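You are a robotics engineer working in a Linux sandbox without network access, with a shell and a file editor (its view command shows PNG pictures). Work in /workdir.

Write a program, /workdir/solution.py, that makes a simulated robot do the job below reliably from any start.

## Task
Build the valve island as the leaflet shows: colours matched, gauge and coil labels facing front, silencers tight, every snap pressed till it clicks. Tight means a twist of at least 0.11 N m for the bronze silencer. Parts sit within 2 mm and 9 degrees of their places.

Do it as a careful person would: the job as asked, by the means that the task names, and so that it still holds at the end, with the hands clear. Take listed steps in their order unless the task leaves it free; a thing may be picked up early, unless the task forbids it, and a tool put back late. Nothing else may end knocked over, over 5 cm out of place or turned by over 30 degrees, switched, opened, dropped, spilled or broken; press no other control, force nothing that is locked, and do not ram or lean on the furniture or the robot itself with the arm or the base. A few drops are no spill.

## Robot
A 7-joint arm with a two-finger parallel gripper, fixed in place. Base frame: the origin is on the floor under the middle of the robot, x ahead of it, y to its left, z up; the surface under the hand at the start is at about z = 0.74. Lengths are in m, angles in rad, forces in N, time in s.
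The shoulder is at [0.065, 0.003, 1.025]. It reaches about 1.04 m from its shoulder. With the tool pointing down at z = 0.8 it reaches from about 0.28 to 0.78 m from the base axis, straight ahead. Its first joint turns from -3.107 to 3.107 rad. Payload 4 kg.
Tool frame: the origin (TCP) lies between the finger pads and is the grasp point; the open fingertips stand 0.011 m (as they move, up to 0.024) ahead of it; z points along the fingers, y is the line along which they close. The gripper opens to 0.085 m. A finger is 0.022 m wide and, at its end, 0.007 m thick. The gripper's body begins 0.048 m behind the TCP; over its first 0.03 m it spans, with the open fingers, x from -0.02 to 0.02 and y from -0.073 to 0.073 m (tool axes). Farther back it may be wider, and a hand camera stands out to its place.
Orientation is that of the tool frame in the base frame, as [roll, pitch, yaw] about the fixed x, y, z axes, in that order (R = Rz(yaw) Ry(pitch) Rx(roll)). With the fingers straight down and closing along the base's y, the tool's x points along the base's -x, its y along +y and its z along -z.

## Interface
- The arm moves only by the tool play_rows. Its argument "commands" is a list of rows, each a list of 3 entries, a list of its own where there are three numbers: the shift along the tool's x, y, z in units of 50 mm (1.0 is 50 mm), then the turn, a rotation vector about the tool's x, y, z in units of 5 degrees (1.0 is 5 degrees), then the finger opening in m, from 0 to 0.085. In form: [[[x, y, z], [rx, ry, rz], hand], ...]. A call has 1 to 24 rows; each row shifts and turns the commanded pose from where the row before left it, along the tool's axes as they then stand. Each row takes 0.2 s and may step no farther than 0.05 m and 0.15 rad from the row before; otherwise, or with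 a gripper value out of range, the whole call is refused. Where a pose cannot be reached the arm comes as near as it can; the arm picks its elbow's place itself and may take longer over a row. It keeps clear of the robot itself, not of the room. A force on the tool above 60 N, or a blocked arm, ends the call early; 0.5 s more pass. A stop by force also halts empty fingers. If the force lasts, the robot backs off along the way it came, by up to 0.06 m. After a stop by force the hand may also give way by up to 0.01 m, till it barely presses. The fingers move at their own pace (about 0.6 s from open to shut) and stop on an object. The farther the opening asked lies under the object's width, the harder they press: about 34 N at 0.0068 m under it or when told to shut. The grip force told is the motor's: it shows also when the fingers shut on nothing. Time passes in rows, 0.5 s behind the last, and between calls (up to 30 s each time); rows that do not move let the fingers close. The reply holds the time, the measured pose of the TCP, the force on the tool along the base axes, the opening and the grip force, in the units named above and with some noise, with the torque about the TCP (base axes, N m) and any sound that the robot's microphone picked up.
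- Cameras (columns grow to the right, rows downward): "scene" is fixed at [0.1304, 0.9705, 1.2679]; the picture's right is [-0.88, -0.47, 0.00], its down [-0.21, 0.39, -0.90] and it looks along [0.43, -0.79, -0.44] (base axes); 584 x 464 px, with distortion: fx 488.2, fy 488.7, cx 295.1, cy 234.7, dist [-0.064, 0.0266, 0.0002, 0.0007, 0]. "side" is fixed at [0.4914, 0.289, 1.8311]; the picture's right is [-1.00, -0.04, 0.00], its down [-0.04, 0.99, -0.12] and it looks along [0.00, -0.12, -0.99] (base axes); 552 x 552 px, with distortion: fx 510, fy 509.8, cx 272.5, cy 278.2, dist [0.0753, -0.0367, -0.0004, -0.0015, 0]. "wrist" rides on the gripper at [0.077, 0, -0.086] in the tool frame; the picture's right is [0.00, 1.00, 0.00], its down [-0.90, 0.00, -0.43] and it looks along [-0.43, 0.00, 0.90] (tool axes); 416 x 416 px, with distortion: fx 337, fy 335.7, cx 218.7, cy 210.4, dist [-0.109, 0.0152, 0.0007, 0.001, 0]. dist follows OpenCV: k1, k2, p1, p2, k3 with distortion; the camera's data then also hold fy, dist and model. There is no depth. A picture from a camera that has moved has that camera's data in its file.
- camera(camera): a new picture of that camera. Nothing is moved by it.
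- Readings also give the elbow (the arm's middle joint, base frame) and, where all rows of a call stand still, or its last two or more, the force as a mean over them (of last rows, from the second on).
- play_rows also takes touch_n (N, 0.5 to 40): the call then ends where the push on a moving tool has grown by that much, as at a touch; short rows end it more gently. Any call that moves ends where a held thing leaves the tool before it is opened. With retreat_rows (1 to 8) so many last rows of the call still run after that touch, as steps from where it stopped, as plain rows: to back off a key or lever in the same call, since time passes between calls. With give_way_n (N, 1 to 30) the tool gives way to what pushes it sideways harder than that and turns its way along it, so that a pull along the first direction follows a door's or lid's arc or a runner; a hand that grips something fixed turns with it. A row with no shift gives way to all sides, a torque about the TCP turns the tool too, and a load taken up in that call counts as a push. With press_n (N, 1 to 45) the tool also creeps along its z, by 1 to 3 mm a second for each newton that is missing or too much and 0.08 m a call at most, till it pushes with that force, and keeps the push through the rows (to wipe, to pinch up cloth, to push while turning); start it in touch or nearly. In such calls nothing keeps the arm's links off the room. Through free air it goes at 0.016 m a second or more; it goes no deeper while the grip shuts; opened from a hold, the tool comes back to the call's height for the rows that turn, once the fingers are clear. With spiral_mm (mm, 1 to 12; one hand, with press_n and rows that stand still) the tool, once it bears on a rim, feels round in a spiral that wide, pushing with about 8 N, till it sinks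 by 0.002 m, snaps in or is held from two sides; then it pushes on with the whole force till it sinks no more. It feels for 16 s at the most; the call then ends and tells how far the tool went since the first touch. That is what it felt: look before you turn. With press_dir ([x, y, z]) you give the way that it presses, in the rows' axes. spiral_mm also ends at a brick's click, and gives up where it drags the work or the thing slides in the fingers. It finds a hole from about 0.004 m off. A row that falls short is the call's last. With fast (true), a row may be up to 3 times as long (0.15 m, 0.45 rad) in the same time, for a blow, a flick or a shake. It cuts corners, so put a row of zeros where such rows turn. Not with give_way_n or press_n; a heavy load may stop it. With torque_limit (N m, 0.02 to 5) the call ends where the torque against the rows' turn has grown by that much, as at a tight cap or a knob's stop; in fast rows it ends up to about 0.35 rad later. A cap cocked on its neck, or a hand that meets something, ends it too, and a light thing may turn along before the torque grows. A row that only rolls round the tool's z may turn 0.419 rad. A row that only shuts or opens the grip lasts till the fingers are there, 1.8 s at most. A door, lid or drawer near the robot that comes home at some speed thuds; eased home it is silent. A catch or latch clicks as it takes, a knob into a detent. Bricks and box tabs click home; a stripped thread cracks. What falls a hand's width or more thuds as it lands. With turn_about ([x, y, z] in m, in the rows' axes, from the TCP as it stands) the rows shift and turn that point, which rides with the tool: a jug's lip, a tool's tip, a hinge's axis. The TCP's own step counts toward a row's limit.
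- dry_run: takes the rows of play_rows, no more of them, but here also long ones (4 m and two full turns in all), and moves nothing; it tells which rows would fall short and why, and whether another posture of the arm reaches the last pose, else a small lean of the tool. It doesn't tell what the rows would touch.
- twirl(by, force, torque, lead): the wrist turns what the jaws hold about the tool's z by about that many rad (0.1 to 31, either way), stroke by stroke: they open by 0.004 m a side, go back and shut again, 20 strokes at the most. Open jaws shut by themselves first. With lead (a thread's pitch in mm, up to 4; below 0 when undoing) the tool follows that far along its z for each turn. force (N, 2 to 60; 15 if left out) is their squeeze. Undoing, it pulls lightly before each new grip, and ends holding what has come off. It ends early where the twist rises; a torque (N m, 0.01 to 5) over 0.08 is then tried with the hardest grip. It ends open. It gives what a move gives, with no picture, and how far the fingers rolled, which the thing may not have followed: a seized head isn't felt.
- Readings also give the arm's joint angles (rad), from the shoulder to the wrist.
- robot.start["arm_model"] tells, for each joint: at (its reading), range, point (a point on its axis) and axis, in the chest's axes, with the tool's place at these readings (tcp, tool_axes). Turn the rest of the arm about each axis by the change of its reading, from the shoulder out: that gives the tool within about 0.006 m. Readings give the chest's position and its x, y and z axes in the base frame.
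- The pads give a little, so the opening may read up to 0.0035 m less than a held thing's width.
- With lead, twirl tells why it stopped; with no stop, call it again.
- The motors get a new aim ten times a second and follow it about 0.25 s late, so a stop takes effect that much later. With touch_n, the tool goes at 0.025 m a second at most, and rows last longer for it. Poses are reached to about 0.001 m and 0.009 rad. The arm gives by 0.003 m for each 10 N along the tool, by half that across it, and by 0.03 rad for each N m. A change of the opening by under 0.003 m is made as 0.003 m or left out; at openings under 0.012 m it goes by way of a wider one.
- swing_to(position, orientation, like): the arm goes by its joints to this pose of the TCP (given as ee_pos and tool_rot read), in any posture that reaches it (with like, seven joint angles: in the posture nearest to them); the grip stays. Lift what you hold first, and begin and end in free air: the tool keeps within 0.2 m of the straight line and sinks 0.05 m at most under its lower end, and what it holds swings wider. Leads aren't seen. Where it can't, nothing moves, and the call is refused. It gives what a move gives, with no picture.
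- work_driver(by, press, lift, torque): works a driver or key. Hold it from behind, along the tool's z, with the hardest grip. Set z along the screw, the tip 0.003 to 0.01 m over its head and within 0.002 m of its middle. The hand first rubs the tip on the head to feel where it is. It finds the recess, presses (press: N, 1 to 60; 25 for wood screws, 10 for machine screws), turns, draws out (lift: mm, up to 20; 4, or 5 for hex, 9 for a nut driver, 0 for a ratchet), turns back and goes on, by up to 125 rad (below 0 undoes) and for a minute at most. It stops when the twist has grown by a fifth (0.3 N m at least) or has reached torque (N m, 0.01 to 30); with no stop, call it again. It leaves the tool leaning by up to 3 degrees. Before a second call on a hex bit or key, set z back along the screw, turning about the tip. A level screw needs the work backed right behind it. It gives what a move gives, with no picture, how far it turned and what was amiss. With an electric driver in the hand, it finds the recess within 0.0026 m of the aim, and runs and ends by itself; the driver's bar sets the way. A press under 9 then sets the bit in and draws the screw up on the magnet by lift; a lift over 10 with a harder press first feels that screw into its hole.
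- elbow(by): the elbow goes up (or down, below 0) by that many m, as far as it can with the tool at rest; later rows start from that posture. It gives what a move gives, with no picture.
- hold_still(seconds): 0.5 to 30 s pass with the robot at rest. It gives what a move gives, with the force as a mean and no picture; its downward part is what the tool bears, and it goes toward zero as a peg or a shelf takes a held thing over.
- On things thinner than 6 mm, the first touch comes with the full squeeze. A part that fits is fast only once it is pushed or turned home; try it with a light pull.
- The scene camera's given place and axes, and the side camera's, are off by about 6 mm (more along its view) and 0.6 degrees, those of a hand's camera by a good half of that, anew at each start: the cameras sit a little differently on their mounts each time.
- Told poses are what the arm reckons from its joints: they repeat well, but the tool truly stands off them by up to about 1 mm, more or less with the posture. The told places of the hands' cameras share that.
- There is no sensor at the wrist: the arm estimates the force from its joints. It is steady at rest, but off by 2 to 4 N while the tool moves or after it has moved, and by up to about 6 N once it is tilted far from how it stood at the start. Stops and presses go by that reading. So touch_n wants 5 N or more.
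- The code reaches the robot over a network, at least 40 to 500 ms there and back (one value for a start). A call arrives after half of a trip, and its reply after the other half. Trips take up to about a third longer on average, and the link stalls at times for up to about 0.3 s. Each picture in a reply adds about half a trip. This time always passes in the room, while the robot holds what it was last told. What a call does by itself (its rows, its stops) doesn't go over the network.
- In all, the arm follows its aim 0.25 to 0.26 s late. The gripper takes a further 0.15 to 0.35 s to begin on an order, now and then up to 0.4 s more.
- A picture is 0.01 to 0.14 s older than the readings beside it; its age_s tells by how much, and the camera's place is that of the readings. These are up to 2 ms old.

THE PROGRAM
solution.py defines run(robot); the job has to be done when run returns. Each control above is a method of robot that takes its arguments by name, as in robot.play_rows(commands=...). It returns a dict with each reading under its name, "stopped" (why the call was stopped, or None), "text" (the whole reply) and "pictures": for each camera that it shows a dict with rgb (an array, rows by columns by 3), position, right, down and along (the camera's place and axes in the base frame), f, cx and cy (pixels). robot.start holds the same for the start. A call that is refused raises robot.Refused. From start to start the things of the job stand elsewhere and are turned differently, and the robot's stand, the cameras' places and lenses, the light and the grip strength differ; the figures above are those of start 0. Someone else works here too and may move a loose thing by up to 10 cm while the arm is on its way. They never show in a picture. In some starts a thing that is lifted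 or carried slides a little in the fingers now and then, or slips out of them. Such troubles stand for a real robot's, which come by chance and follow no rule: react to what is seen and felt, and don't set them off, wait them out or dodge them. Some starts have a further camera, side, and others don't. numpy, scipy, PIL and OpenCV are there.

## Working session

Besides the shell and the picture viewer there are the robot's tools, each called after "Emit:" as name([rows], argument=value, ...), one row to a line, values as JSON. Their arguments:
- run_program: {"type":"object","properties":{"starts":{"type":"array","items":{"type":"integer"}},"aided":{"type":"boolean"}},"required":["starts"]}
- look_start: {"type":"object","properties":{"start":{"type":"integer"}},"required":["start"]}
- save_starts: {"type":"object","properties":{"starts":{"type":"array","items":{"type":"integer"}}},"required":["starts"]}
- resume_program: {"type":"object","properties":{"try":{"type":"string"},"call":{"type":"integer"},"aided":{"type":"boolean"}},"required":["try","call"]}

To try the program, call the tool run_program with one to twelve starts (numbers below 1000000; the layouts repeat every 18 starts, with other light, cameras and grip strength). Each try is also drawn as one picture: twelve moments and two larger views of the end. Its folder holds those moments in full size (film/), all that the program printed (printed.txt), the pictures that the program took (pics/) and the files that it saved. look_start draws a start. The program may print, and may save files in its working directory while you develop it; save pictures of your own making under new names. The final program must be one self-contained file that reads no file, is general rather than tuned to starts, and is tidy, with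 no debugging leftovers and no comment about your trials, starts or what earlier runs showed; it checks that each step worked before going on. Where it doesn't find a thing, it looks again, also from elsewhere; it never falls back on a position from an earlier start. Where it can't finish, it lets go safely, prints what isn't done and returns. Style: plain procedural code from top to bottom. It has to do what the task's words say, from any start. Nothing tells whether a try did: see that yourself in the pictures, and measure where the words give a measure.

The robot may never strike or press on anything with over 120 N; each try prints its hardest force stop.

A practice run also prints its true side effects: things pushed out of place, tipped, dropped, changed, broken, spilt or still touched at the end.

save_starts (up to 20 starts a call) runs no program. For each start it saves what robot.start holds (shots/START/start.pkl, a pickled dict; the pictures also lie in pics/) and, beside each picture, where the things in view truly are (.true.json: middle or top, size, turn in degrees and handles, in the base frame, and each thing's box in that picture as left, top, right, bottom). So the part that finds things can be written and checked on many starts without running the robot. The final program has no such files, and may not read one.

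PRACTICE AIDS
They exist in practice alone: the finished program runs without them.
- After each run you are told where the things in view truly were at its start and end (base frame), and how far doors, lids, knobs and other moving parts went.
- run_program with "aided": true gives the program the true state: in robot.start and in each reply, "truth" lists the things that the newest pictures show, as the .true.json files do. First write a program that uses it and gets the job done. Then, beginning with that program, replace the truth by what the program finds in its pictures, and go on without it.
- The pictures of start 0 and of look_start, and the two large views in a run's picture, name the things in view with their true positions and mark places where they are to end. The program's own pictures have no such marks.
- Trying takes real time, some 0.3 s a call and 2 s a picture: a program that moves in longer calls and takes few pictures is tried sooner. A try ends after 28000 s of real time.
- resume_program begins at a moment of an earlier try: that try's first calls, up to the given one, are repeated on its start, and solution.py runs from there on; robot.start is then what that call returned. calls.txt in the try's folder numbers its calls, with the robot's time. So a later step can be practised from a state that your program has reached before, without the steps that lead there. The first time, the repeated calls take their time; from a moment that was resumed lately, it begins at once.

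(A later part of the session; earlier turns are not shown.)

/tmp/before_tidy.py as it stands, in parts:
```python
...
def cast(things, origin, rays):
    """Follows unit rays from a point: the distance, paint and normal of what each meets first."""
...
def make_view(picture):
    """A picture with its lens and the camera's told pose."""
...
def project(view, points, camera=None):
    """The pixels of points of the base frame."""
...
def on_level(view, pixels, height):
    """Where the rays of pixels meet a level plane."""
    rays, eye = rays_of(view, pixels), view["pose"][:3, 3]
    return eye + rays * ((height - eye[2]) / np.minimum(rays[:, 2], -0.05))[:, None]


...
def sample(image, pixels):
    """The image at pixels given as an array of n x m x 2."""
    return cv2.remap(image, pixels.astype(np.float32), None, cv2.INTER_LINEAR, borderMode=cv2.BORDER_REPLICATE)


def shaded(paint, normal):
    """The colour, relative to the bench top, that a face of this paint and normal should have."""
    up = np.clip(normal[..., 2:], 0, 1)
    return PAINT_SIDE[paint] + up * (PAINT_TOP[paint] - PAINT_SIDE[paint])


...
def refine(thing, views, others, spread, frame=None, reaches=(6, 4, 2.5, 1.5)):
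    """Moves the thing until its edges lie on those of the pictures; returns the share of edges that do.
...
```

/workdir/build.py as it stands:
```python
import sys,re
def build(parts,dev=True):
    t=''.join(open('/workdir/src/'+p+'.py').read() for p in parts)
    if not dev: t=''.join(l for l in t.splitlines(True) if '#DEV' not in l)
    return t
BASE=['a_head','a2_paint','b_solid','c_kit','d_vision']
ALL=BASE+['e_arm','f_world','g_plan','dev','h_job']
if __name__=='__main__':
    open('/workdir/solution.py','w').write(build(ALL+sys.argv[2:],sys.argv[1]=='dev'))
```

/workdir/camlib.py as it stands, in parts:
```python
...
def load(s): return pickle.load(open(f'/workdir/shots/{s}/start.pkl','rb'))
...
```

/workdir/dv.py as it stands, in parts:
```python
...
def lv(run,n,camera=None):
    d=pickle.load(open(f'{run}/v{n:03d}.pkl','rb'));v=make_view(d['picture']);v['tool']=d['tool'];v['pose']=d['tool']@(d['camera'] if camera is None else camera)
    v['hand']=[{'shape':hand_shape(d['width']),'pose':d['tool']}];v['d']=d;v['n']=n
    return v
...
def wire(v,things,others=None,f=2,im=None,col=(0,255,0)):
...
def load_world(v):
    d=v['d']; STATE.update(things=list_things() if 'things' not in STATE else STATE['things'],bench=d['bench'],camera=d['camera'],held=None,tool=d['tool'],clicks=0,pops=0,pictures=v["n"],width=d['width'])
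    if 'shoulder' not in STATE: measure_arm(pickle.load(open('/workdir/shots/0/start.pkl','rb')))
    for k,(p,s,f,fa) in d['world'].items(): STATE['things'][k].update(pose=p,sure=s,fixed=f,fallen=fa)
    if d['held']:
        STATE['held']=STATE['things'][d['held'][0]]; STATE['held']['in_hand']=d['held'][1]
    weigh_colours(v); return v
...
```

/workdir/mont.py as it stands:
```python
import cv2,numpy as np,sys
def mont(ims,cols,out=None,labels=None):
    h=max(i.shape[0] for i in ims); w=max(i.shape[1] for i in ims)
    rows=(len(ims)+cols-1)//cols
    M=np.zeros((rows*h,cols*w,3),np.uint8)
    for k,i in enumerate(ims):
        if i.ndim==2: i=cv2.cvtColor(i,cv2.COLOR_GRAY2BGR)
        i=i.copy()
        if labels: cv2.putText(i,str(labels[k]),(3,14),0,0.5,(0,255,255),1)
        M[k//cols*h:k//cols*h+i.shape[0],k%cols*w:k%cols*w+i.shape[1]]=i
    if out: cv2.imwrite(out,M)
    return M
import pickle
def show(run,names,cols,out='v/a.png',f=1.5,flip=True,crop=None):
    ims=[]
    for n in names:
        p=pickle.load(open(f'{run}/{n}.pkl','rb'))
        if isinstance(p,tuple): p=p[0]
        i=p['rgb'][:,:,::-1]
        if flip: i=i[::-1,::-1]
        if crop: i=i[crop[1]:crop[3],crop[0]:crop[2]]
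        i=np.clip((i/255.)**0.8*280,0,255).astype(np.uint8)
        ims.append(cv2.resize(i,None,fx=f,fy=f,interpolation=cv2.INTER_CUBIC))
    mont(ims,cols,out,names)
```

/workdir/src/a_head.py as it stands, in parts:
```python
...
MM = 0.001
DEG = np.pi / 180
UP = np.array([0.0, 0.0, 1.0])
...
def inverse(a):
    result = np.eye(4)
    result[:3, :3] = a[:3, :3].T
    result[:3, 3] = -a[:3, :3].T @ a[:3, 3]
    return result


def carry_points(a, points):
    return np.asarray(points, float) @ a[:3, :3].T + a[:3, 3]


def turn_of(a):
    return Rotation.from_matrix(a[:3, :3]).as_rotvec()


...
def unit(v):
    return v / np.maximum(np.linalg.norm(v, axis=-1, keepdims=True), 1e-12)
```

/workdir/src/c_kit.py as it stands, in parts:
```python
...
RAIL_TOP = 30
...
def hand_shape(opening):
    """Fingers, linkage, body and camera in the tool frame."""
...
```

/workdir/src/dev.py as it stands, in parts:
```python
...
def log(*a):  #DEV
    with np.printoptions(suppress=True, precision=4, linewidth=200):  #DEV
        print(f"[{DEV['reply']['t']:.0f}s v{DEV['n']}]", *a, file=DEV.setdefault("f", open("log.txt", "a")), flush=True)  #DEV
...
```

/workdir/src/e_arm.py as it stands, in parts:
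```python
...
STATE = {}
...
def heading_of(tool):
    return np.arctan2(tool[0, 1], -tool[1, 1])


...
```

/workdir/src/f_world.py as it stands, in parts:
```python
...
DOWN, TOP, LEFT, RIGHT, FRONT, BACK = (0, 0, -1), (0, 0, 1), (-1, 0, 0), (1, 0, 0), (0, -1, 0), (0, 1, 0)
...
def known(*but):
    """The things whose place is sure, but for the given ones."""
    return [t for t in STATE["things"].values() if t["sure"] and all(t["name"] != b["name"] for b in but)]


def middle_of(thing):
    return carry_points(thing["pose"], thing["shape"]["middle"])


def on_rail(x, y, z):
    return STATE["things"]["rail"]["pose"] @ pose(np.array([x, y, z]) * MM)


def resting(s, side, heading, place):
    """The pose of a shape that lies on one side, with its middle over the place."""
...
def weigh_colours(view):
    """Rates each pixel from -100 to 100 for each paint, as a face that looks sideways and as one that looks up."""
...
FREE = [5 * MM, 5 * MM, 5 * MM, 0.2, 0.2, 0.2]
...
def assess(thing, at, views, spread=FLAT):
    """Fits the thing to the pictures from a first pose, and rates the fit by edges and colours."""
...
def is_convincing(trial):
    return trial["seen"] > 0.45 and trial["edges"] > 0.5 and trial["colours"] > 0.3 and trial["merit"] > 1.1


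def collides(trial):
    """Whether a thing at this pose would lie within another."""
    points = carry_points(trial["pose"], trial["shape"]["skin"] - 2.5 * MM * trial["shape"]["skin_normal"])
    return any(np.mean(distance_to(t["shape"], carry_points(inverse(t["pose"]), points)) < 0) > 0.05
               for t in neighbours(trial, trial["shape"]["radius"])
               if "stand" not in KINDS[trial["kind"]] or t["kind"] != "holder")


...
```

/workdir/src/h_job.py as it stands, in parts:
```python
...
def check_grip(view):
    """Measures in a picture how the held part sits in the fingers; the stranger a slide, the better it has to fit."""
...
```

```bash
cd /workdir && python - <<'E'
import glob,re,collections,numpy as np
R=collections.defaultdict(list)
for f in sorted(glob.glob('runs/01[5689]_*/log.txt')+glob.glob('runs/02[14]_*/log.txt')):
    kind=None
    for l in open(f):
        m=re.search(r'plan (.*?) \[',l)
        if m: kind=re.sub(r' \d|^(red|yellow|green|blue|blanking) ','',m.group(1))
        m=re.search(r'v(\d+)\]   grip ([-\d.]+) (\[.*?\]) (\[.*?\])',l)
        if m: R[kind].append((float(m.group(2)),f.split('/')[1],m.group(1),m.group(3),m.group(4)))
for k,v in R.items():
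    a=np.array([x[0] for x in v]); print(k,len(a),np.percentile(a,[0,2,10,50,90]).round(2))
    for x in sorted(v)[:5]: print('    ',x)
print([ (x[1][4:],x[0],x[3],x[4]) for x in R['fitting'] if np.abs(np.array(x[3].strip('[]').split(),float)).max()>0.8])
E
```

```text
plate 44 [1.21 1.21 1.28 1.41 1.47]
     (1.21, '015_start26', '13', '[-0.2  0.1  0.1]', '[0.1 0.3 0. ]')
     (1.21, '024_start662607', '19', '[-0.5  0.4 -0.2]', '[0.1 0.3 0.1]')
     (1.22, '016_start57', '14', '[-0.4 -0.1  0.4]', '[-0.   0.4 -0.2]')
     (1.26, '019_start115', '14', '[-0.5  0.4  0. ]', '[ 0.2  0.2 -0.1]')
     (1.26, '019_start119', '13', '[-0.7 -0.   1.1]', '[-0.  0.  0.]')
valve 196 [0.93 0.97 1.1  1.2  1.29]
     (0.93, '016_start68', '22', '[ 0.   0.1 -0.2]', '[ 0.1  0.5 -0.1]')
     (0.94, '019_start122', '22', '[ 0.   0.  -0.2]', '[-0.3  0.5  0.1]')
     (0.97, '015_start28', '20', '[-3.1 -0.3  2.3]', '[ 0.3 -0.2 -0. ]')
     (0.97, '019_start119', '19', '[-0.2 -0.2  4.1]', '[0.2 0.3 0.1]')
     (0.97, '019_start119', '27', '[-2.1  0.   5.5]', '[-0.   8.4 -0.1]')
coil 175 [0.6  1.08 1.15 1.32 1.38]
     (0.6, '021_start1009', '36', '[ 1.1 -0.   1.1]', '[ 0.  0. -0.]')
     (1.01, '018_start99', '31', '[-0.1  0.  -0. ]', '[-0.1 -0.   0. ]')
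     (1.04, '016_start54', '31', '[-0.2  0.2 -0. ]', '[ 0.1 -0.   0.1]')
     (1.08, '018_start90', '32', '[-0.2 -0.1 -0. ]', '[-0.1 -0.   0. ]')
     (1.09, '021_start5049', '31', '[-0.2  0.  -0.1]', '[ 0. -0. -0.]')
cap 186 [1.03 1.15 1.25 1.38 1.47]
     (1.03, '018_start93', '68', '[-0.3 -0.  -0.2]', '[ 0.  -0.1 -0. ]')
     (1.1, '018_start90', '49', '[ 0.6  0.1 -0.4]', '[ 0.   1.7 -0. ]')
     (1.12, '018_start91', '62', '[0.1 0.1 0.1]', '[-0. -0.  0.]')
     (1.14, '019_start119', '48', '[ 0.2 -0.   0.2]', '[-0. -0. -0.]')
     (1.15, '024_start662607', '53', '[-0.6  0.3  0.5]', '[-0.  -0.1  0. ]')
silencer 83 [0.93 1.03 1.06 1.13 1.23]
     (0.93, '024_start662607', '59', '[-0.1  0.1 -0.1]', '[-0.   0.1  0. ]')
     (1.01, '015_start26', '52', '[ 0.2 -0.   0.2]', '[ 0.1 -0.1  0. ]')
     (1.04, '015_start28', '55', '[ 0.  -0.   0.1]', '[-0.1 -0.2 -0. ]')
     (1.04, '021_start10097', '60', '[ 0.  -0.1  0. ]', '[-0. -0. -0.]')
     (1.04, '024_start20012', '59', '[-0.1  0.1 -0.1]', '[0.1 0.1 0. ]')
fitting 65 [-0.32  0.23  0.31  0.86  1.15]
     (-0.32, '021_start8079', '74', '[0. 0. 0.]', '[-0. -0. -0.]')
     (0.22, '019_start115', '75', '[-1.8  0.3  0.7]', '[-0.   0.5 -0.1]')
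     (0.25, '021_start11112', '68', '[ 0.  -0.1  0. ]', '[-0.  -0.   0.1]')
     (0.26, '019_start113', '63', '[-0.  -0.  -0.9]', '[-0.  0.  0.]')
     (0.29, '016_start71', '67', '[-2.1 -0.   1. ]', '[-0.   0.6  0. ]')
gauge 42 [1.24 1.26 1.31 1.43 1.53]
     (1.24, '021_start3030', '76', '[-0.2  0.4  0. ]', '[ 0.1 -0.1 -0.1]')
     (1.26, '019_start111', '67', '[-0.4  0.1 -0.1]', '[ 0.1  0.  -0. ]')
     (1.26, '024_start662607', '83', '[-0.5  0.5  0.7]', '[ 0.1 -1.4 -0. ]')
     (1.31, '018_start96', '124', '[-0.3  0.2 -0. ]', '[ 0.1 -0.1 -0. ]')
     (1.31, '021_start6058', '68', '[-0.3  0.1 -0.1]', '[ 0.  -1.3 -0. ]')
[('start27', 1.03, '[-0.9  0.4  1.5]', '[-0.2  2.7  0.2]'), ('start28', 0.98, '[-0.7  0.2  1.5]', '[-0.1  2.   0.1]'), ('start71', 0.29, '[-2.1 -0.   1. ]', '[-0.   0.6  0. ]'), ('start95', 0.32, '[-0.1  0.  -1.1]', '[ 0.  0. -0.]'), ('start108', 0.93, '[ 0.2 -0.1 -2.6]', '[-0.1  0.1 -0.1]'), ('start113', 0.26, '[-0.  -0.  -0.9]', '[-0.  0.  0.]'), ('start115', 0.22, '[-1.8  0.3  0.7]', '[-0.   0.5 -0.1]'), ('start3030', 0.3, '[ 2.3  0.3 -2.5]', '[0.  0.1 0. ]')]
```

```bash
cd /workdir && for d in runs/021_* runs/024_*; do echo "--- $d"; sed -n '/== push-in/,/== gauge/p' $d/log.txt | grep "grip\|touch\|bears\|spiral\|press\|pull\|fingertips\|check\|snap" | sed 's/\[[0-9]*s v[0-9]*\]//' | cut -c1-62 | tr -s ' ' | tr '\n' '|' | sed 's/F \[[^]]*\]//g' | cut -c1-520; echo; done
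```

```text
--- runs/021_start1009
 grip 1.3 [0.1 0.1 0.1] [ 0. -0.1 0.1] w 0.0188 [ 1.3 1.| touch [ 0.2 0. 10. ]  w 18.8 30.5 stop| bears [ 0.3 -0.2 6.8]  w 18.8 31.5 | press 14  w 18.8 30.9 | check e/c/s 0.83 0.93 1.00 [0.6 1. 3.7] [ 0.8 0.8 -0.1]| fingertips [-0. 0. 1.1]  w 0.0 26.8 | . snap w 0.0 [0.6099, 0.004, 0.8215]| press 20  w 0.0 27.0 | check e/c/s 0.93 0.90 0.99 [-0.6 0.3 -1.3] [ 0.2 -1.4 0.5|

--- runs/021_start10097
 grip 0.42 [-0.3 0. -0.2] [ 0. -0.1 0. ] w 0.0189 [ 0.42| grip 0.88 [-0. 0.1 0. ] [-0. 0. 0.] w 0.0189 [ 0.88 0| touch [ 0. -0.5 12.2]  w 18.9 31.5 stop| bears [ 0. -0.4 11.3]  w 18.9 31.8 | press 14  w 18.9 32.3 | check e/c/s 0.76 0.80 0.90 [ 0.1 -0.7 5.9] [-0.3 0.1 0.4| fingertips [ 0.4 0.6 -0.4]  w 0.0 27.3 | press 20  w 0.0 26.7 | . snap w 0.0 [0.561, 0.055, 0.8221]| press 32  w 0.0 27.2 | check e/c/s 0.83 0.96 0.99 [-0.5 -0. -0.3] [ 0.1 -0.7 0.8|

--- runs/021_start11112
 grip 0.25 [ 0. -0.1 0. ] [-0. -0. 0.1] w 0.0296 [ 0.25| grip 1.28 [-0. -0. 0.] [ 0. -0.1 0.1] w 0.0189 [ 1.28 1| touch [-0.1 0.2 11.4]  w 18.9 33.3 stop| bears [-0.1 0.2 11.1]  w 18.9 33.6 | press 14  w 18.4 33.1 | check e/c/s 0.82 0.96 1.00 [-0.6 0.5 3. ] [ 1.4 0. -1. | fingertips [0.4 0.9 2. ]  w 0.0 27.1 | press 20  w 0.0 26.9 | . snap w 0.0 [0.5609, 0.0049, 0.8217]| press 32  w 0.0 26.1 | check e/c/s 0.90 0.95 0.99 [-0.7 0.3 -1.1] [ 0.4 -2. 0.6|

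--- runs/021_start12121
 grip 0.31 [-0.3 0.1 -0.2] [-0. -0.1 -0.1] w 0.0189 [ 0.31| grip 1.09 [-0.3 0.1 -0.2] [-0. 0.2 0. ] w 0.0189 [ 1.09| touch [-0.3 0.5 12. ]  w 18.9 27.1 stop| bears [-0.2 0. 10.8]  w 18.9 27.2 | press 14  w 18.9 26.9 | check e/c/s 0.80 0.75 0.88 [-0.6 -0.1 5. ] [1.2 0.1 0.4]| fingertips [-0.3 -0.3 -0.6]  w 0.0 18.1 | . snap w 0.0 [0.5602, -0.0463, 0.8219]| press 20  w 0.0 18.0 | check e/c/s 0.83 0.89 0.99 [-0.4 0. 0.1] [ 0.4 0.3 -0.4|

--- runs/021_start2018
 grip 0.5 [-0.3 0.1 -0.2] [0. 0.2 0.1] w 0.0187 [ 0.5 0.| grip 1.11 [-0.2 0.1 -0.2] [0.1 0.1 0. ] w 0.0187 [1.11 1.0| touch [-0.7 -0.3 12.6]  w 18.7 29.8 stop| bears [-0.6 -0.3 11.4]  w 18.7 29.4 | press 14  w 18.7 29.9 | check e/c/s 0.82 1.07 1.00 [-0.8 0.2 4.2] [1.4 0.7 0.5]| fingertips [ 0.5 -0.9 1.3]  w 0.0 27.2 | . snap w 0.0 [0.612, -0.0458, 0.822]| press 20  w 0.0 26.7 | check e/c/s 0.89 0.95 0.98 [-0.2 -0.5 -0.9] [ 0.6 -1.2 -0.6|

--- runs/021_start3030
 grip 0.3 [ 2.3 0.3 -2.5] [0. 0.1 0. ] w 0.0316 [ 0.28 0.| grip 1.03 [0.3 0.4 0.2] [-0.1 0. 0.1] w 0.0188 [ 1.03 0| touch [ 0. -0.3 17.1]  w 18.8 37.3 stop| bears [-0.2 -0.4 17.1]  w 18.8 37.5 | . stopped in row 6: it sank and bears again, or is held f| spiral [1.7 0.7 5.5]  w 18.8 36.9 {'the tool | press 14  w 18.8 37.2 | check e/c/s 0.75 0.68 0.89 [-0.9 -0.9 6.9] [0.5 1.3 2.7]| fingertips [0.4 0.9 2. ]  w 0.0 34.2 | . snap w 0.0 [0.5588, 0.0048, 0.8217]| press 20  w 0.0 34.0 | check e/c/s 0.83 0.97 0.99 [-0. -0.8

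--- runs/021_start4040
 grip 0.72 [-0.1 -0. -0. ] [ 0. -0.2 -0. ] w 0.0189 [ 0.72| grip 1.21 [ 0.1 0.1 -0. ] [ 0. -0.2 0. ] w 0.0183 [1.21 | touch [ 0.3 -0.3 10.1]  w 18.3 24.6 stop| bears [-0. -0.7 6.2]  w 18.3 24.9 | press 14  w 18.3 25.2 | check e/c/s 0.75 1.05 1.00 [ 0.2 -0.8 4.1] [-0.4 0.8 0.1| fingertips [ 0.8 -0.6 -0. ]  w 0.0 19.3 | . snap w 0.0 [0.5613, 0.1032, 0.8216]| press 20  w 0.0 18.8 | check e/c/s 0.85 0.91 0.99 [-0. 0.1 -0.9] [0.2 0.2 0.4]|

--- runs/021_start5049
 grip 0.78 [-0. 0.3 -0. ] [-0.1 0.2 0.1] w 0.0188 [ 0.78| touch [-0.3 -0.1 9.8]  w 18.8 27.9 stop| bears [-0.1 0.2 6.4]  w 18.8 28.0 | press 14  w 18.8 27.8 | check e/c/s 0.73 0.81 0.87 [-0.4 0.2 4.8] [-0.1 0.4 0.6| fingertips [ 0.7 -0. -0.2]  w 0.0 19.0 | . snap w 0.0 [0.5611, 0.004, 0.8218]| press 20  w 0.0 18.2 | check e/c/s 0.89 0.94 0.99 [-1. 0.4 -1.7] [ 0.8 -0.7 0.3|

--- runs/021_start6058
 grip 0.97 [-0.1 0.1 -0. ] [-0. 0.1 0. ] w 0.0188 [ 0.97| touch [-0.2 0.2 12. ]  w 18.8 27.6 stop| bears [-0.2 -0. 11. ]  w 18.8 27.4 | press 14  w 18.8 27.4 | check e/c/s 0.76 0.76 0.87 [ 0.5 -0.7 4.8] [ 0.6 -0.1 -0.2| fingertips [ 0.6 0.9 -1. ]  w 0.0 20.5 | . snap w 0.0 [0.5608, 0.0549, 0.8218]| press 20  w 0.0 21.5 | check e/c/s 0.87 0.97 0.99 [-0.2 -0.3 -0.9] [ 0.5 -0.9 -0.1|

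--- runs/021_start7068
 grip 1.08 [-0.1 -0. -0.2] [-0. 0. 0.] w 0.0188 [ 1.08 1| touch [ 0.1 0.3 12.6]  w 18.8 29.9 stop| bears [ 0.3 0.1 11.1]  w 18.8 29.8 | press 14  w 18.8 29.8 | check e/c/s 0.84 0.68 0.86 [ 0.4 -0.9 5.1] [-0.2 0.3 2.5| fingertips [-0.1 -0.4 -0.9]  w 0.0 25.9 | . snap w 0.0 [0.61, 0.0534, 0.8215]| press 20  w 0.0 26.3 | check e/c/s 0.83 0.96 0.99 [-0.5 -0.1 -0. ] [ 0.2 -0.9 -1.3|

--- runs/021_start8079
 grip -0.32 [0. 0. 0.] [-0. -0. -0.] w 0.0191 [-0.32 -0.38 -| grip 0.83 [0.1 0.1 0.1] [-0. 0.1 0. ] w 0.0189 [ 0.83 0| touch [-0.3 0.4 10.8]  w 18.9 30.0 stop| bears [-0.3 0.1 6.5]  w 18.9 29.9 | press 14  w 18.9 30.0 | check e/c/s 0.81 0.77 0.87 [ 0.2 -0.5 5.1] [ 0.1 0.4 -0.4| fingertips [ 1.3 -0.5 -0.3]  w 0.0 24.3 | . snap w 0.0 [0.6113, -0.0961, 0.8217]| press 20  w 0.0 23.8 | check e/c/s 0.87 0.95 0.99 [-0.4 0.1 -0.3] [ 0. -0.4 -0.3|

--- runs/021_start9088
 grip 0.63 [-0.3 0.1 -0.2] [-0. 0.2 0.1] w 0.0187 [ 0.63| grip 1.11 [-0.4 0.1 -0.3] [0.1 0.2 0.1] w 0.0187 [1.11 0.9| touch [ 0.8 -0.5 10. ]  w 18.7 31.9 stop| bears [ 0.8 -0.3 5.6]  w 18.7 32.7 | press 14  w 18.7 32.3 | check e/c/s 0.76 1.08 1.00 [-0.1 0.6 3.8] [-0.8 0.1 -0.5| fingertips [-0.2 -0.1 0.6]  w 0.0 25.6 | . snap w 0.0 [0.5599, 0.0535, 0.8211]| press 20  w 0.0 26.0 | check e/c/s 0.79 0.90 0.99 [-0.2 -0. -0.4] [ 0.3 -1.5 0.9|

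--- runs/024_start20012
 grip 1.05 [ 0.2 -0.1 0.3] [ 0. 0.1 -0. ] w 0.0188 [ 1.04| touch [-0. 0.3 12.4]  w 18.8 27.1 stop| bears [-0.1 0.3 11.3]  w 18.8 27.0 | press 14  w 18.8 26.4 | check e/c/s 0.66 0.74 0.88 [-0.3 -0.8 5.2] [ 0.2 -0.5 0.6| fingertips [ 1.2 -0.6 -0.8]  w 0.0 20.3 | . snap w 0.0 [0.6111, -0.1965, 0.8214]| press 20  w 0.0 20.8 | check e/c/s 0.83 0.93 1.00 [-0.5 0.1 -0.5] [ 0.5 -0.5 -0.4|

--- runs/024_start20015
 grip 0.35 [-0.2 0.1 -0.1] [-0. -0. -0.] w 0.0189 [ 0.35 0| grip 0.96 [ 0.4 -0.1 0.3] [ 0.1 -0. -0.1] w 0.0189 [ 0.96| touch [-0.2 -0.4 9.7]  w 18.9 31.2 stop| bears [-0.1 -0.4 6.5]  w 18.9 31.9 | press 14  w 18.9 31.0 | check e/c/s 0.85 0.75 0.88 [-0.5 -0.9 5.1] [0.8 0.5 0.4]| fingertips [ 0.4 0.2 -0.2]  w 0.0 24.9 | . snap w 0.0 [0.5611, 0.054, 0.8221]| press 20  w 0.0 24.9 | check e/c/s 0.85 0.89 0.99 [-0.4 -0.4 -0.1] [ 0.2 -0.3 -0.3|

--- runs/024_start662607
 grip 0.92 [0.1 0.4 0.2] [-0.1 0.1 0.1] w 0.0187 [ 0.92 0| touch [-0. 0. 9.5]  w 18.7 34.7 stop| bears [-0. -0.3 6.2]  w 18.7 34.9 | press 14  w 18.7 34.6 | check e/c/s 0.81 0.76 0.87 [-0.7 -0. 4.7] [-0.2 0.1 0.4| fingertips [0.4 1. 0.7]  w 0.0 32.4 | . snap w 0.0 [0.5612, 0.0041, 0.8217]| press 20  w 0.0 32.9 | check e/c/s 0.81 0.89 0.99 [-0.2 -0.3 -0.8] [ 0.5 -1. 0.3|
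```

```bash
cd /workdir && cat > off.py <<'E'
from dv import *
import json
def offline(devrun, run, n, world_n, width=0.085, held=None):
    """A view of picture n of a final-build try, with the world of picture world_n of a logged try of the same start."""
    w=lv('/workdir/runs/'+devrun, world_n); load_world(w); STATE['held']=None
    on_tool=inverse(w['tool'])@w['told']
    pic=json.load(open(f'/workdir/runs/{run}/pics/{n:03d}_wrist.json'))
    pic['rgb']=cv2.imread(f'/workdir/runs/{run}/pics/{n:03d}_wrist.png')[:,:,::-1].copy()
    v=make_view(pic); v['tool']=v['told']@inverse(on_tool); v['pose']=v['tool']@STATE['camera']
    v['hand']=[{'shape':hand_shape(width),'pose':v['tool']}]; v['d']={'picture':pic}; v['n']=n
    STATE['tool']=v['tool']
    weigh_colours(v); return v
E
sed -n '/== push-in/,/== gauge/p' runs/024_start662607/log.txt | cut -c1-200; grep -A32 "^531 " runs/023_start662607/calls.txt | tr '\n' ';'; grep -A10 "^563 " runs/023_start662607/calls.txt | tr '\n' ';'
```

```text
[1092s v77] == push-in fitting
[1092s v77]   plan fitting [ 0.7387 -0.2628  0.7486] cost 6.9 w18 tip [ 0.  0. 12.] h32 l45 o30 -> home h-45 l-45 o30
[1092s v77]   detour
[1103s v78]   plan fitting [ 0.7397 -0.2615  0.7486] cost 6.6 w18 tip [ 0.  0. 12.] h33 l45 o30 -> home h-45 l-45 o30
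[1111s v78]     down [0.  0.4 0.5] F [-3.  2.  1.] w 30.4 0.1  
[1113s v78]     shut [-0.1  0.3  0.6] F [-4.  1.  0.] w 18.7 35.1  
[1121s v79]   grip 0.92 [0.1 0.4 0.2] [-0.1  0.1  0.1] w 0.0187 [ 0.92  0.84  0.03 -0.34 -0.29  0.79 -0.08 -0.21  0.68]
[1121s v79]   aim 0.64 [-0.778   0.296  -0.0028]
[1129s v79]     before [-0.  -0.5 20.8] F [-2.  2.  1.] w 18.7 34.6  
[1131s v79]     touch [-0.   0.   9.5] F [ 0.  3. -2.] w 18.7 34.7  stop
[1134s v79]     bears [-0.  -0.3  6.2] F [-2.  2.  7.] w 18.7 34.9  
[1136s v79]     press 14  F [ 0.  2. 14.] w 18.7 34.6  
[1137s v79]     eased  F [-1.  3.  4.] w 18.7 35.0  
[1144s v80]   check e/c/s 0.81 0.76 0.87 [-0.7 -0.   4.7] [-0.2  0.1  0.4]
[1155s v80]     fingertips [0.4 1.  0.7] F [-2.  0.  6.] w 0.0 32.4  
[1157s v80]    . snap  w 0.0 [0.5612, 0.0041, 0.8217]
[1157s v80]     press 20  F [ 0.  1. 18.] w 0.0 32.9  
[1163s v81]   check e/c/s 0.81 0.89 0.99 [-0.2 -0.3 -0.8] [ 0.5 -1.   0.3]
[1163s v81] == gauge
531 1071.1 s camera;532 1075.7 s play_rows;533 1079.4 s play_rows;534 1081.1 s play_rows;535 1082.4 s play_rows;536 1083.7 s play_rows;537 1087.7 s play_rows;538 1088.8 s hold_still;539 1089.0 s camera;540 1090.4 s play_rows;541 1092.7 s play_rows;542 1093.8 s play_rows;543 1095.4 s play_rows;544 1097.0 s play_rows;545 1113.9 s play_rows;546 1115.1 s play_rows;547 1117.1 s play_rows;548 1118.4 s play_rows;549 1119.3 s play_rows;550 1120.4 s play_rows;551 1121.6 s hold_still;552 1121.8 s camera;553 1123.1 s play_rows;554 1125.4 s play_rows;555 1126.5 s play_rows;556 1127.5 s play_rows;557 1128.6 s play_rows;558 1129.8 s play_rows;559 1131.6 s play_rows;560 1133.2 s play_rows;561 1150.1 s play_rows;562 1152.0 s play_rows;563 1153.3 s play_rows;563 1153.3 s play_rows;564 1154.9 s play_rows;565 1156.2 s play_rows;566 1157.1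 s play_rows;567 1158.7 s play_rows;568 1159.9 s hold_still;569 1160.1 s camera;570 1164.2 s play_rows;571 1165.4 s hold_still;572 1165.6 s camera;573 1169.7 s play_rows;
```

```bash
cd /workdir && cat > t_662.py <<'E'
from off import *
ims=[]
ref=lv('/workdir/runs/024_start662607',79); inh=ref['d']['held'][1]
for n in (594,608):
    v=offline('024_start662607','023_start662607',n,79,0.0187)
    th=STATE['things']['fitting']; th['in_hand']=inh.copy(); STATE['held']=th
    print(n,'tool',v['tool'][:3,3],heading_of(v['tool'])/DEG,'ref',ref['tool'][:3,3],heading_of(ref['tool'])/DEG)
    def dev_grip(thing, trial, view, merit, alls):
        a = inverse(view["tool"]) @ trial["pose"]; m = thing["shape"]["middle"]
        print("  grip", round(merit, 2), ((carry_points(a, m) - carry_points(thing["in_hand"], m)) / MM).round(1), (turn_of(a @ inverse(thing["in_hand"])) / DEG).round(1), np.round(alls, 2))
    globals()['dev_grip']=dev_grip
    import dv; dv.dev_grip=dev_grip
    im0=wire(v,[dict(th,pose=v['tool']@inh),STATE['things']['rail']],v['hand'],f=4)
    check_grip(v)
    im1=wire(v,[dict(th,pose=v['tool']@th['in_hand'])],v['hand'],f=4)
    ims+=[im0[300:1400,600:1200],im1[300:1400,600:1200]]
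    rail=dict(STATE['things']['rail']); e=refine(rail,[v],known(rail)+[dict(th,pose=v['tool']@th['in_hand'])],[1*MM]*2+[1e-5]*4,reaches=(4,2.5,1.5))
    print('  aim',e,(rail['pose']-STATE['things']['rail']['pose'])[:3,3]/MM)
v=load_world(ref); th=STATE['held']
ims.append(wire(v,[dict(th,pose=v['tool']@inh)],v['hand'],f=4)[300:1400,600:1200])
m=mont(ims,5,None,['594 nominal','594 fit','608 nominal','608 fit','good run']); cv2.imwrite('v/a.png',cv2.resize(m,None,fx=.66,fy=.66,interpolation=cv2.INTER_AREA))
E
python t_662.py
```

```text
594 tool [ 0.5748 -0.0085  0.8587] -45.23001548285862 ref [ 0.5747 -0.0102  0.8568] -45.347062045480655
  grip 0.75 [-0.6  0.6  3.2] [-0.1  0.9  0.1] [ 0.22  0.67  0.02 -0.31 -0.37  0.75 -0.13 -0.23  0.11]
  aim 0.7007652289494705 [-0.9243  0.5218 -0.0026]
608 tool [ 0.5765 -0.0112  0.8599] -45.28469699629593 ref [ 0.5747 -0.0102  0.8568] -45.347062045480655
  grip 0.45 [ 0.4  0.5 -5. ] [-0.1  0.5  0.1] [ 0.32  0.26 -0.14 -0.36 -0.29  0.45 -0.33 -0.42 -0.05]
  aim 0.669747818590711 [-0.7408  0.5885 -0.0026]
```

View /workdir/v/a.png

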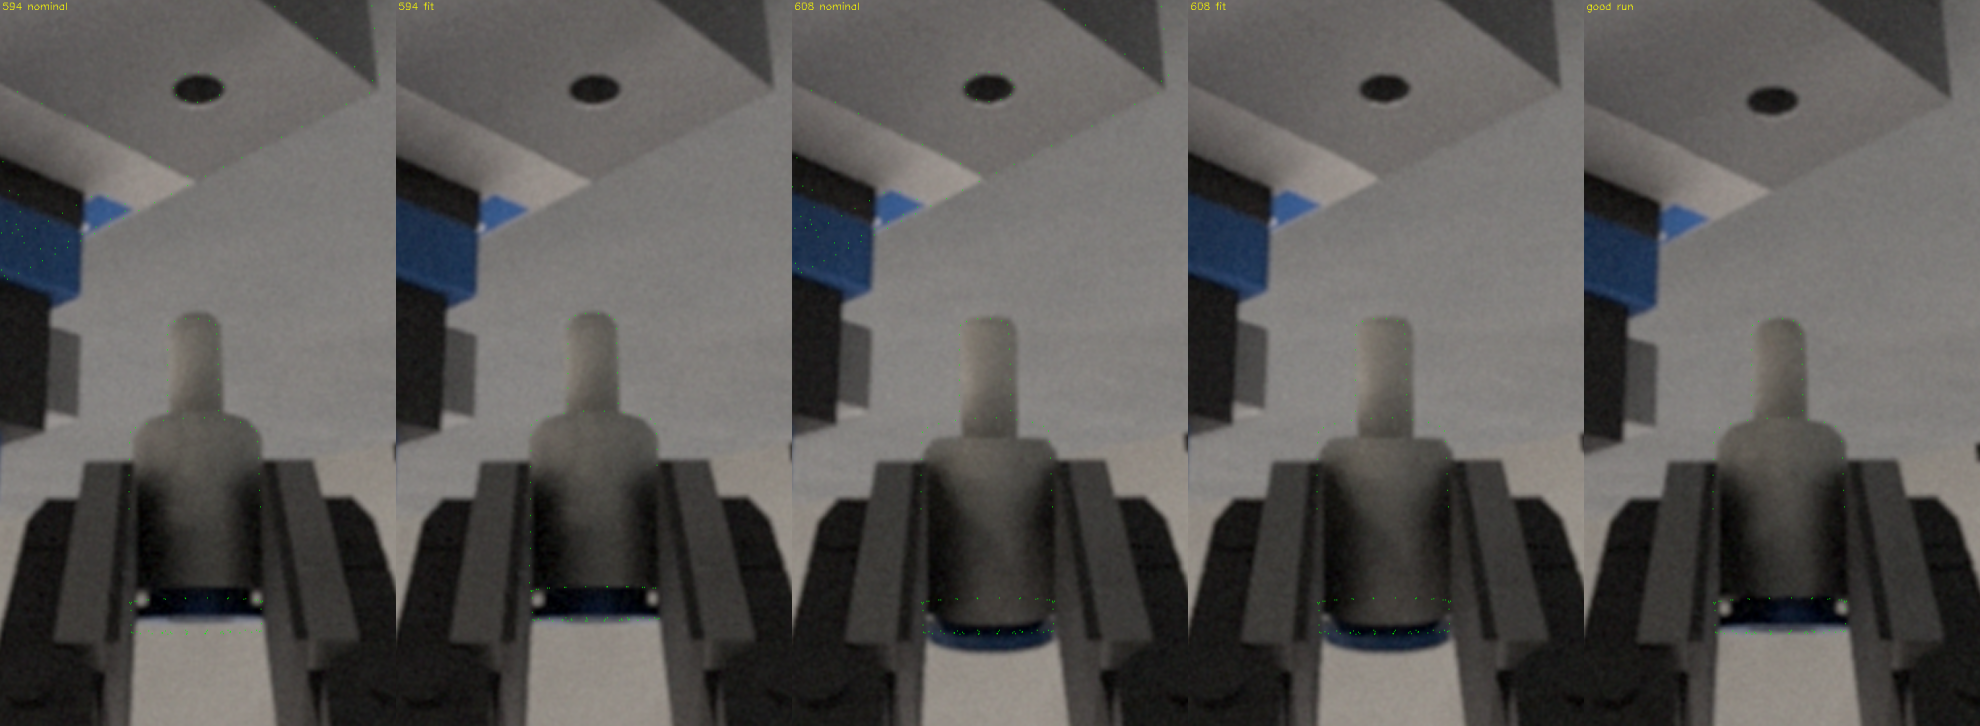

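```bash
cd /workdir && cat ed.py && grep -n "def find_fallen" -B10 -A24 src/f_world.py | grep -n DEV; sed -n '/^def check_grip/,/^def best_from_above/p' src/h_job.py | grep -n "DEV" ; cat src/x_drop.py; cat t_fall.py | head -30
```

```text
def sub(path, a, b, count=1):
    path='/workdir/src/'+path+'.py'
    s=open(path).read(); assert a in s, (path, a); open(path,'w').write(s.replace(a,b) if count==0 else s.replace(a,b,count))
def func(path, name, new):
    import re
    path='/workdir/src/'+path+'.py'
    s=open(path).read(); i=s.index('def '+name+'('); m=re.search(r'\n\n\n(?=\S)',s[i:]); j=i+m.start()+1 if m else len(s)
    open(path,'w').write(s[:i]+new.lstrip('\n')+s[j:])
17:    dev_grip(thing, trial, view, merit, [t[0] for t in trials])  #DEV
33:    tell("set down", tool)  #DEV
43:    log("  aim", round(edges, 2), shift / MM)  #DEV
52:        tell("before", tool)  #DEV
54:    tell("touch", tool)  #DEV
56:    tell("bears", tool)  #DEV
61:        tell("spiral", tool)  #DEV
71:            tell(f"press {force}")  #DEV


_travel, _take_hold = travel, take_hold
def take_hold(thing, plan):
    _take_hold(thing, plan)
    if "rng" not in DEV:
        DEV["rng"] = np.random.default_rng(int(STATE["robot"].start["pictures"]["wrist"]["rgb"].sum()))
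        r = DEV["rng"]
        DEV["drops"] = [f"{r.choice(COLOURS)} valve", f"coil {r.integers(1, 5)}", f"{r.choice(COLOURS)} cap", f"silencer {r.integers(1, 3)}", "gauge", "fitting", "blanking plate"]
        DEV["drops"] = [d for d, p in zip(DEV["drops"], DROP_P) if r.random() < p]
        DEV["drops"] += [f"{c} cap" for c in r.choice(COLOURS, 2) if f"{c} cap" not in DEV["drops"]]
        log("DROPS", DEV["drops"])
    if thing["name"] in DEV["drops"]:
        r = DEV["rng"]; DEV["drops"].remove(thing["name"])
        up = raised(STATE["tool"], r.uniform(0.045, 0.08))
        move(up, step=0.01)
        move(up @ pose(turn=r.normal(0, 0.2, 3)))
        log("DROP", thing["name"])
        o = STATE["opening"]; STATE["opening"] = min(0.085, STATE["width"] + 0.012); play(still_rows(3)); STATE["opening"] = o; play(still_rows(4))
DROP_P = [0.0, 0.2, 1, 0.5, 0.4, 0.1, 0.0]
exec(open('dv.py').read()); exec(open('src/dev.py').read())
def log(*a): print(*a)
import time
run='/workdir/runs/012_start33'
vs=[load_world(lv(run,n)) for n in (43,44,45)]
T=STATE['things']
for n in ('green valve','coil 3'): T[n].update(pose=None,sure=False,fixed=False,fallen=True)
for n in ('green valve','coil 3'):
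    t=time.time(); find_fallen(T[n],vs); print(time.time()-t)
print([t for t in vs[2]['d']['truth'] if 'green clamp' in t['name'] or 'solenoid' in t['name']])
mont([wire(v,[T[n] for n in ('green valve','coil 3') if T[n]['sure']],v['hand']+known(),f=1.5) for v in vs],3,'v/a.png')
```

```bash
cd /workdir && cat > t_662b.py <<'E'
from off import *
import time, dv
dv.dev_accept=lambda thing,t: print('  found',thing['name'],middle_of(t),t['pose'][2,:3].round(2),t['edges'],t['colours'],t['seen'])
views=[offline('024_start662607','023_start662607',n,79) for n in (638,641,644)]
th=STATE['things']['fitting']; th.update(pose=None,sure=False,fallen=True,last=on_rail(146,-24,40)[:3,3])
v=views[0]; lev=STATE['bench']+30*MM
p=on_level(v,[(188,229)],lev+9*MM)[0]-9*MM*UP
best=[]
for h in range(0,360,15):
    t=assess(th,resting(th['shape'],FRONT,h*DEG,p),views,FREE); best.append((t['merit'],h,t))
best.sort(key=lambda b:-b[0])
for m,h,t in best[:5]: print(h,round(m,2),round(t['edges'],2),round(t['colours'],2),round(t['seen'],2),is_convincing(t),collides(t),carry_points(inverse(on_rail(0,0,0)),middle_of(t))/MM)
t=best[0][2]
mont([wire(v,[t],v['hand']+known(),f=1.5) for v in views],3,'v/a.png')
E
python t_662b.py
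```

```text
240 1.17 0.52 0.66 1.0 True False [125.4908 -24.6932  38.3309]
210 1.16 0.51 0.65 1.0 True False [125.4985 -24.7088  38.3366]
225 1.16 0.49 0.67 1.0 False False [125.5906 -24.8034  38.5268]
195 0.52 0.32 0.2 0.94 False True [123.5935 -22.0144  37.943 ]
180 0.46 0.27 0.19 0.92 False True [125.9643 -27.5902  29.1868]
```

View /workdir/v/a.png

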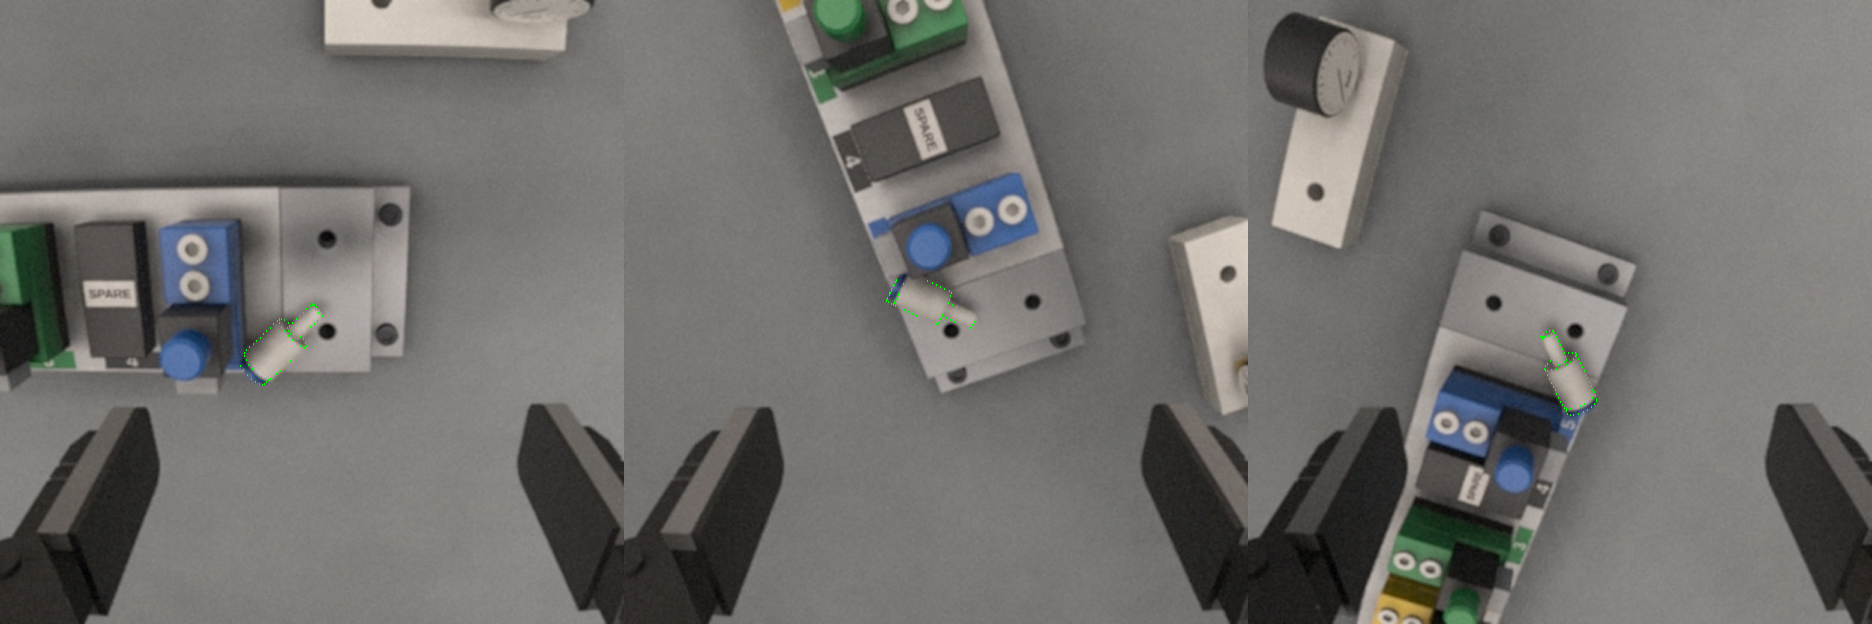

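```bash
cd /workdir && cat > t_662c.py <<'E'
from off import *
import time, dv
def sheet(half_width, half_depth):
    x, y = np.meshgrid(np.arange(-half_width, half_width + 1), np.arange(-half_depth, half_depth + 1))
    return np.stack([x, y, 0 * x], -1) * MM
def outlines(image):
    return np.tanh((cv2.GaussianBlur(image, (0, 0), 0.8) - cv2.GaussianBlur(image, (0, 0), 2.5)) / T)
def guesses_on_rail(thing, view, n=3):
    s, guesses = thing["shape"], []
    places = carry_points(on_rail(0, 0, RAIL_TOP + 9), sheet(205, 75))
    drawing = outlines(sample(view["colour"], project(view, places)))
    for heading in np.arange(24) * 15 * DEG:
        lying = resting(s, FRONT, heading, np.zeros(3))
        _, paint, normal = cast([{"shape": s, "pose": lying}], 10 * UP, unit(sheet(27, 27).reshape(-1, 3) - 10 * UP))
        pattern = outlines(shaded(paint, UP).reshape(55, 55, 3).astype(np.float32))
        _, score, _, (x, y) = cv2.minMaxLoc(cv2.matchTemplate(drawing, pattern, cv2.TM_CCORR))
        guesses.append((score/np.sum(pattern**2), on_rail(x - 178, y - 48, RAIL_TOP) @ lying))
    guesses.sort(key=lambda g: -g[0])
    return guesses[:n]
views={n:offline('024_start662607','023_start662607',n,79) for n in (628,631,638,641,644,649,652,655,658,661,664,726,729,732)}
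th=STATE['things']['fitting']; th.update(pose=None,sure=False,fallen=True,last=on_rail(146,-24,40)[:3,3])
for T in (0.03,0.08):
  print('T',T)
  for n,v in views.items():
    t0=time.time(); g=guesses_on_rail(th,v,24)
    out=[(round(float(s),2),tuple((carry_points(inverse(on_rail(0,0,0))@a,th['shape']['middle'])[:2]/MM).round().astype(int).tolist())) for s,a in g]
    rank=[k for k,o in enumerate(out) if np.hypot(o[1][0]-125,o[1][1]+25)<6]
    print(n,'rank',rank[:3],out[:4],round(time.time()-t0,2))
E
python t_662c.py
```

```text
T 0.03
628 rank [0, 15, 21] [(0.46, (126, -25)), (0.4, (156, -32)), (0.34, (47, -19)), (0.34, (69, -23))] 0.27
631 rank [0, 17] [(0.63, (124, -27)), (0.47, (114, -36)), (0.41, (109, 37)), (0.4, (163, -33))] 0.26
638 rank [0, 20] [(0.45, (125, -27)), (0.42, (160, 40)), (0.41, (161, -30)), (0.41, (71, -22))] 0.3
641 rank [1, 10] [(0.45, (-21, -16)), (0.4, (126, -24)), (0.4, (-22, -17)), (0.39, (69, -24))] 0.31
644 rank [0] [(0.61, (124, -26)), (0.48, (-68, -20)), (0.48, (-75, -23)), (0.45, (150, -36))] 0.29
649 rank [] [(0.34, (171, -16)), (0.29, (172, -39)), (0.29, (65, -9)), (0.27, (-122, -29))] 0.28
652 rank [8, 10] [(0.43, (-9, -38)), (0.42, (148, -36)), (0.41, (-23, -34)), (0.4, (-22, -35))] 0.29
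655 rank [] [(0.46, (-154, -37)), (0.42, (-153, -36)), (0.38, (64, -31)), (0.37, (-165, 0))] 0.3
658 rank [] [(0.46, (-71, 12)), (0.45, (-92, -1)), (0.45, (-167, -33)), (0.43, (-83, -9))] 0.32
661 rank [] [(0.51, (156, -32)), (0.44, (93, -27)), (0.44, (-129, -25)), (0.43, (-105, -46))] 0.31
664 rank [] [(0.34, (169, -36)), (0.33, (-60, -39)), (0.3, (172, -14)), (0.28, (47, -18))] 0.29
726 rank [3, 12] [(0.42, (70, -22)), (0.41, (161, -31)), (0.4, (177, 24)), (0.4, (126, -27))] 0.29
729 rank [9, 15] [(0.45, (-99, 48)), (0.43, (-22, -16)), (0.43, (-35, 23)), (0.43, (-27, 48))] 0.29
732 rank [0] [(0.54, (123, -27)), (0.47, (-68, -20)), (0.46, (-75, -23)), (0.45, (-50, -37))] 0.29
T 0.08
628 rank [0, 17, 18] [(0.45, (125, -25)), (0.38, (37, 5)), (0.37, (13, 18)), (0.36, (158, -32))] 0.31
631 rank [0, 23] [(0.6, (125, -26)), (0.42, (114, -36)), (0.36, (109, 37)), (0.36, (163, -34))] 0.29
638 rank [0, 18] [(0.44, (125, -26)), (0.39, (160, 41)), (0.37, (161, -30)), (0.36, (107, 41))] 0.29
641 rank [1, 6] [(0.41, (-26, 31)), (0.38, (126, -24)), (0.38, (-27, 48)), (0.36, (146, -34))] 0.29
644 rank [0] [(0.56, (124, -26)), (0.4, (151, -36)), (0.4, (70, 22)), (0.39, (53, 37))] 0.3
649 rank [] [(0.21, (171, -16)), (0.19, (-107, -7)), (0.19, (-178, -28)), (0.18, (-174, -28))] 0.28
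652 rank [5, 11] [(0.38, (148, -36)), (0.37, (-8, -38)), (0.37, (-70, -34)), (0.36, (-70, -4))] 0.28
655 rank [] [(0.38, (-154, -37)), (0.37, (-153, -35)), (0.31, (66, -31)), (0.31, (-74, -36))] 0.29
658 rank [] [(0.43, (-71, 13)), (0.4, (-120, 40)), (0.39, (-167, -33)), (0.37, (-155, -36))] 0.27
661 rank [3] [(0.48, (158, -32)), (0.4, (156, 41)), (0.38, (68, -23)), (0.38, (126, -26))] 0.3
664 rank [] [(0.26, (169, -36)), (0.25, (-69, -39)), (0.21, (172, -14)), (0.19, (170, -14))] 0.28
726 rank [0] [(0.37, (125, -27)), (0.37, (161, -30)), (0.37, (78, 41)), (0.36, (108, 41))] 0.3
729 rank [4, 13] [(0.48, (-96, 47)), (0.46, (-27, 48)), (0.44, (-94, 46)), (0.39, (-25, 47))] 0.28
732 rank [0, 16] [(0.49, (123, -27)), (0.44, (-42, 35)), (0.42, (-88, 38)), (0.41, (53, 36))] 0.28
```

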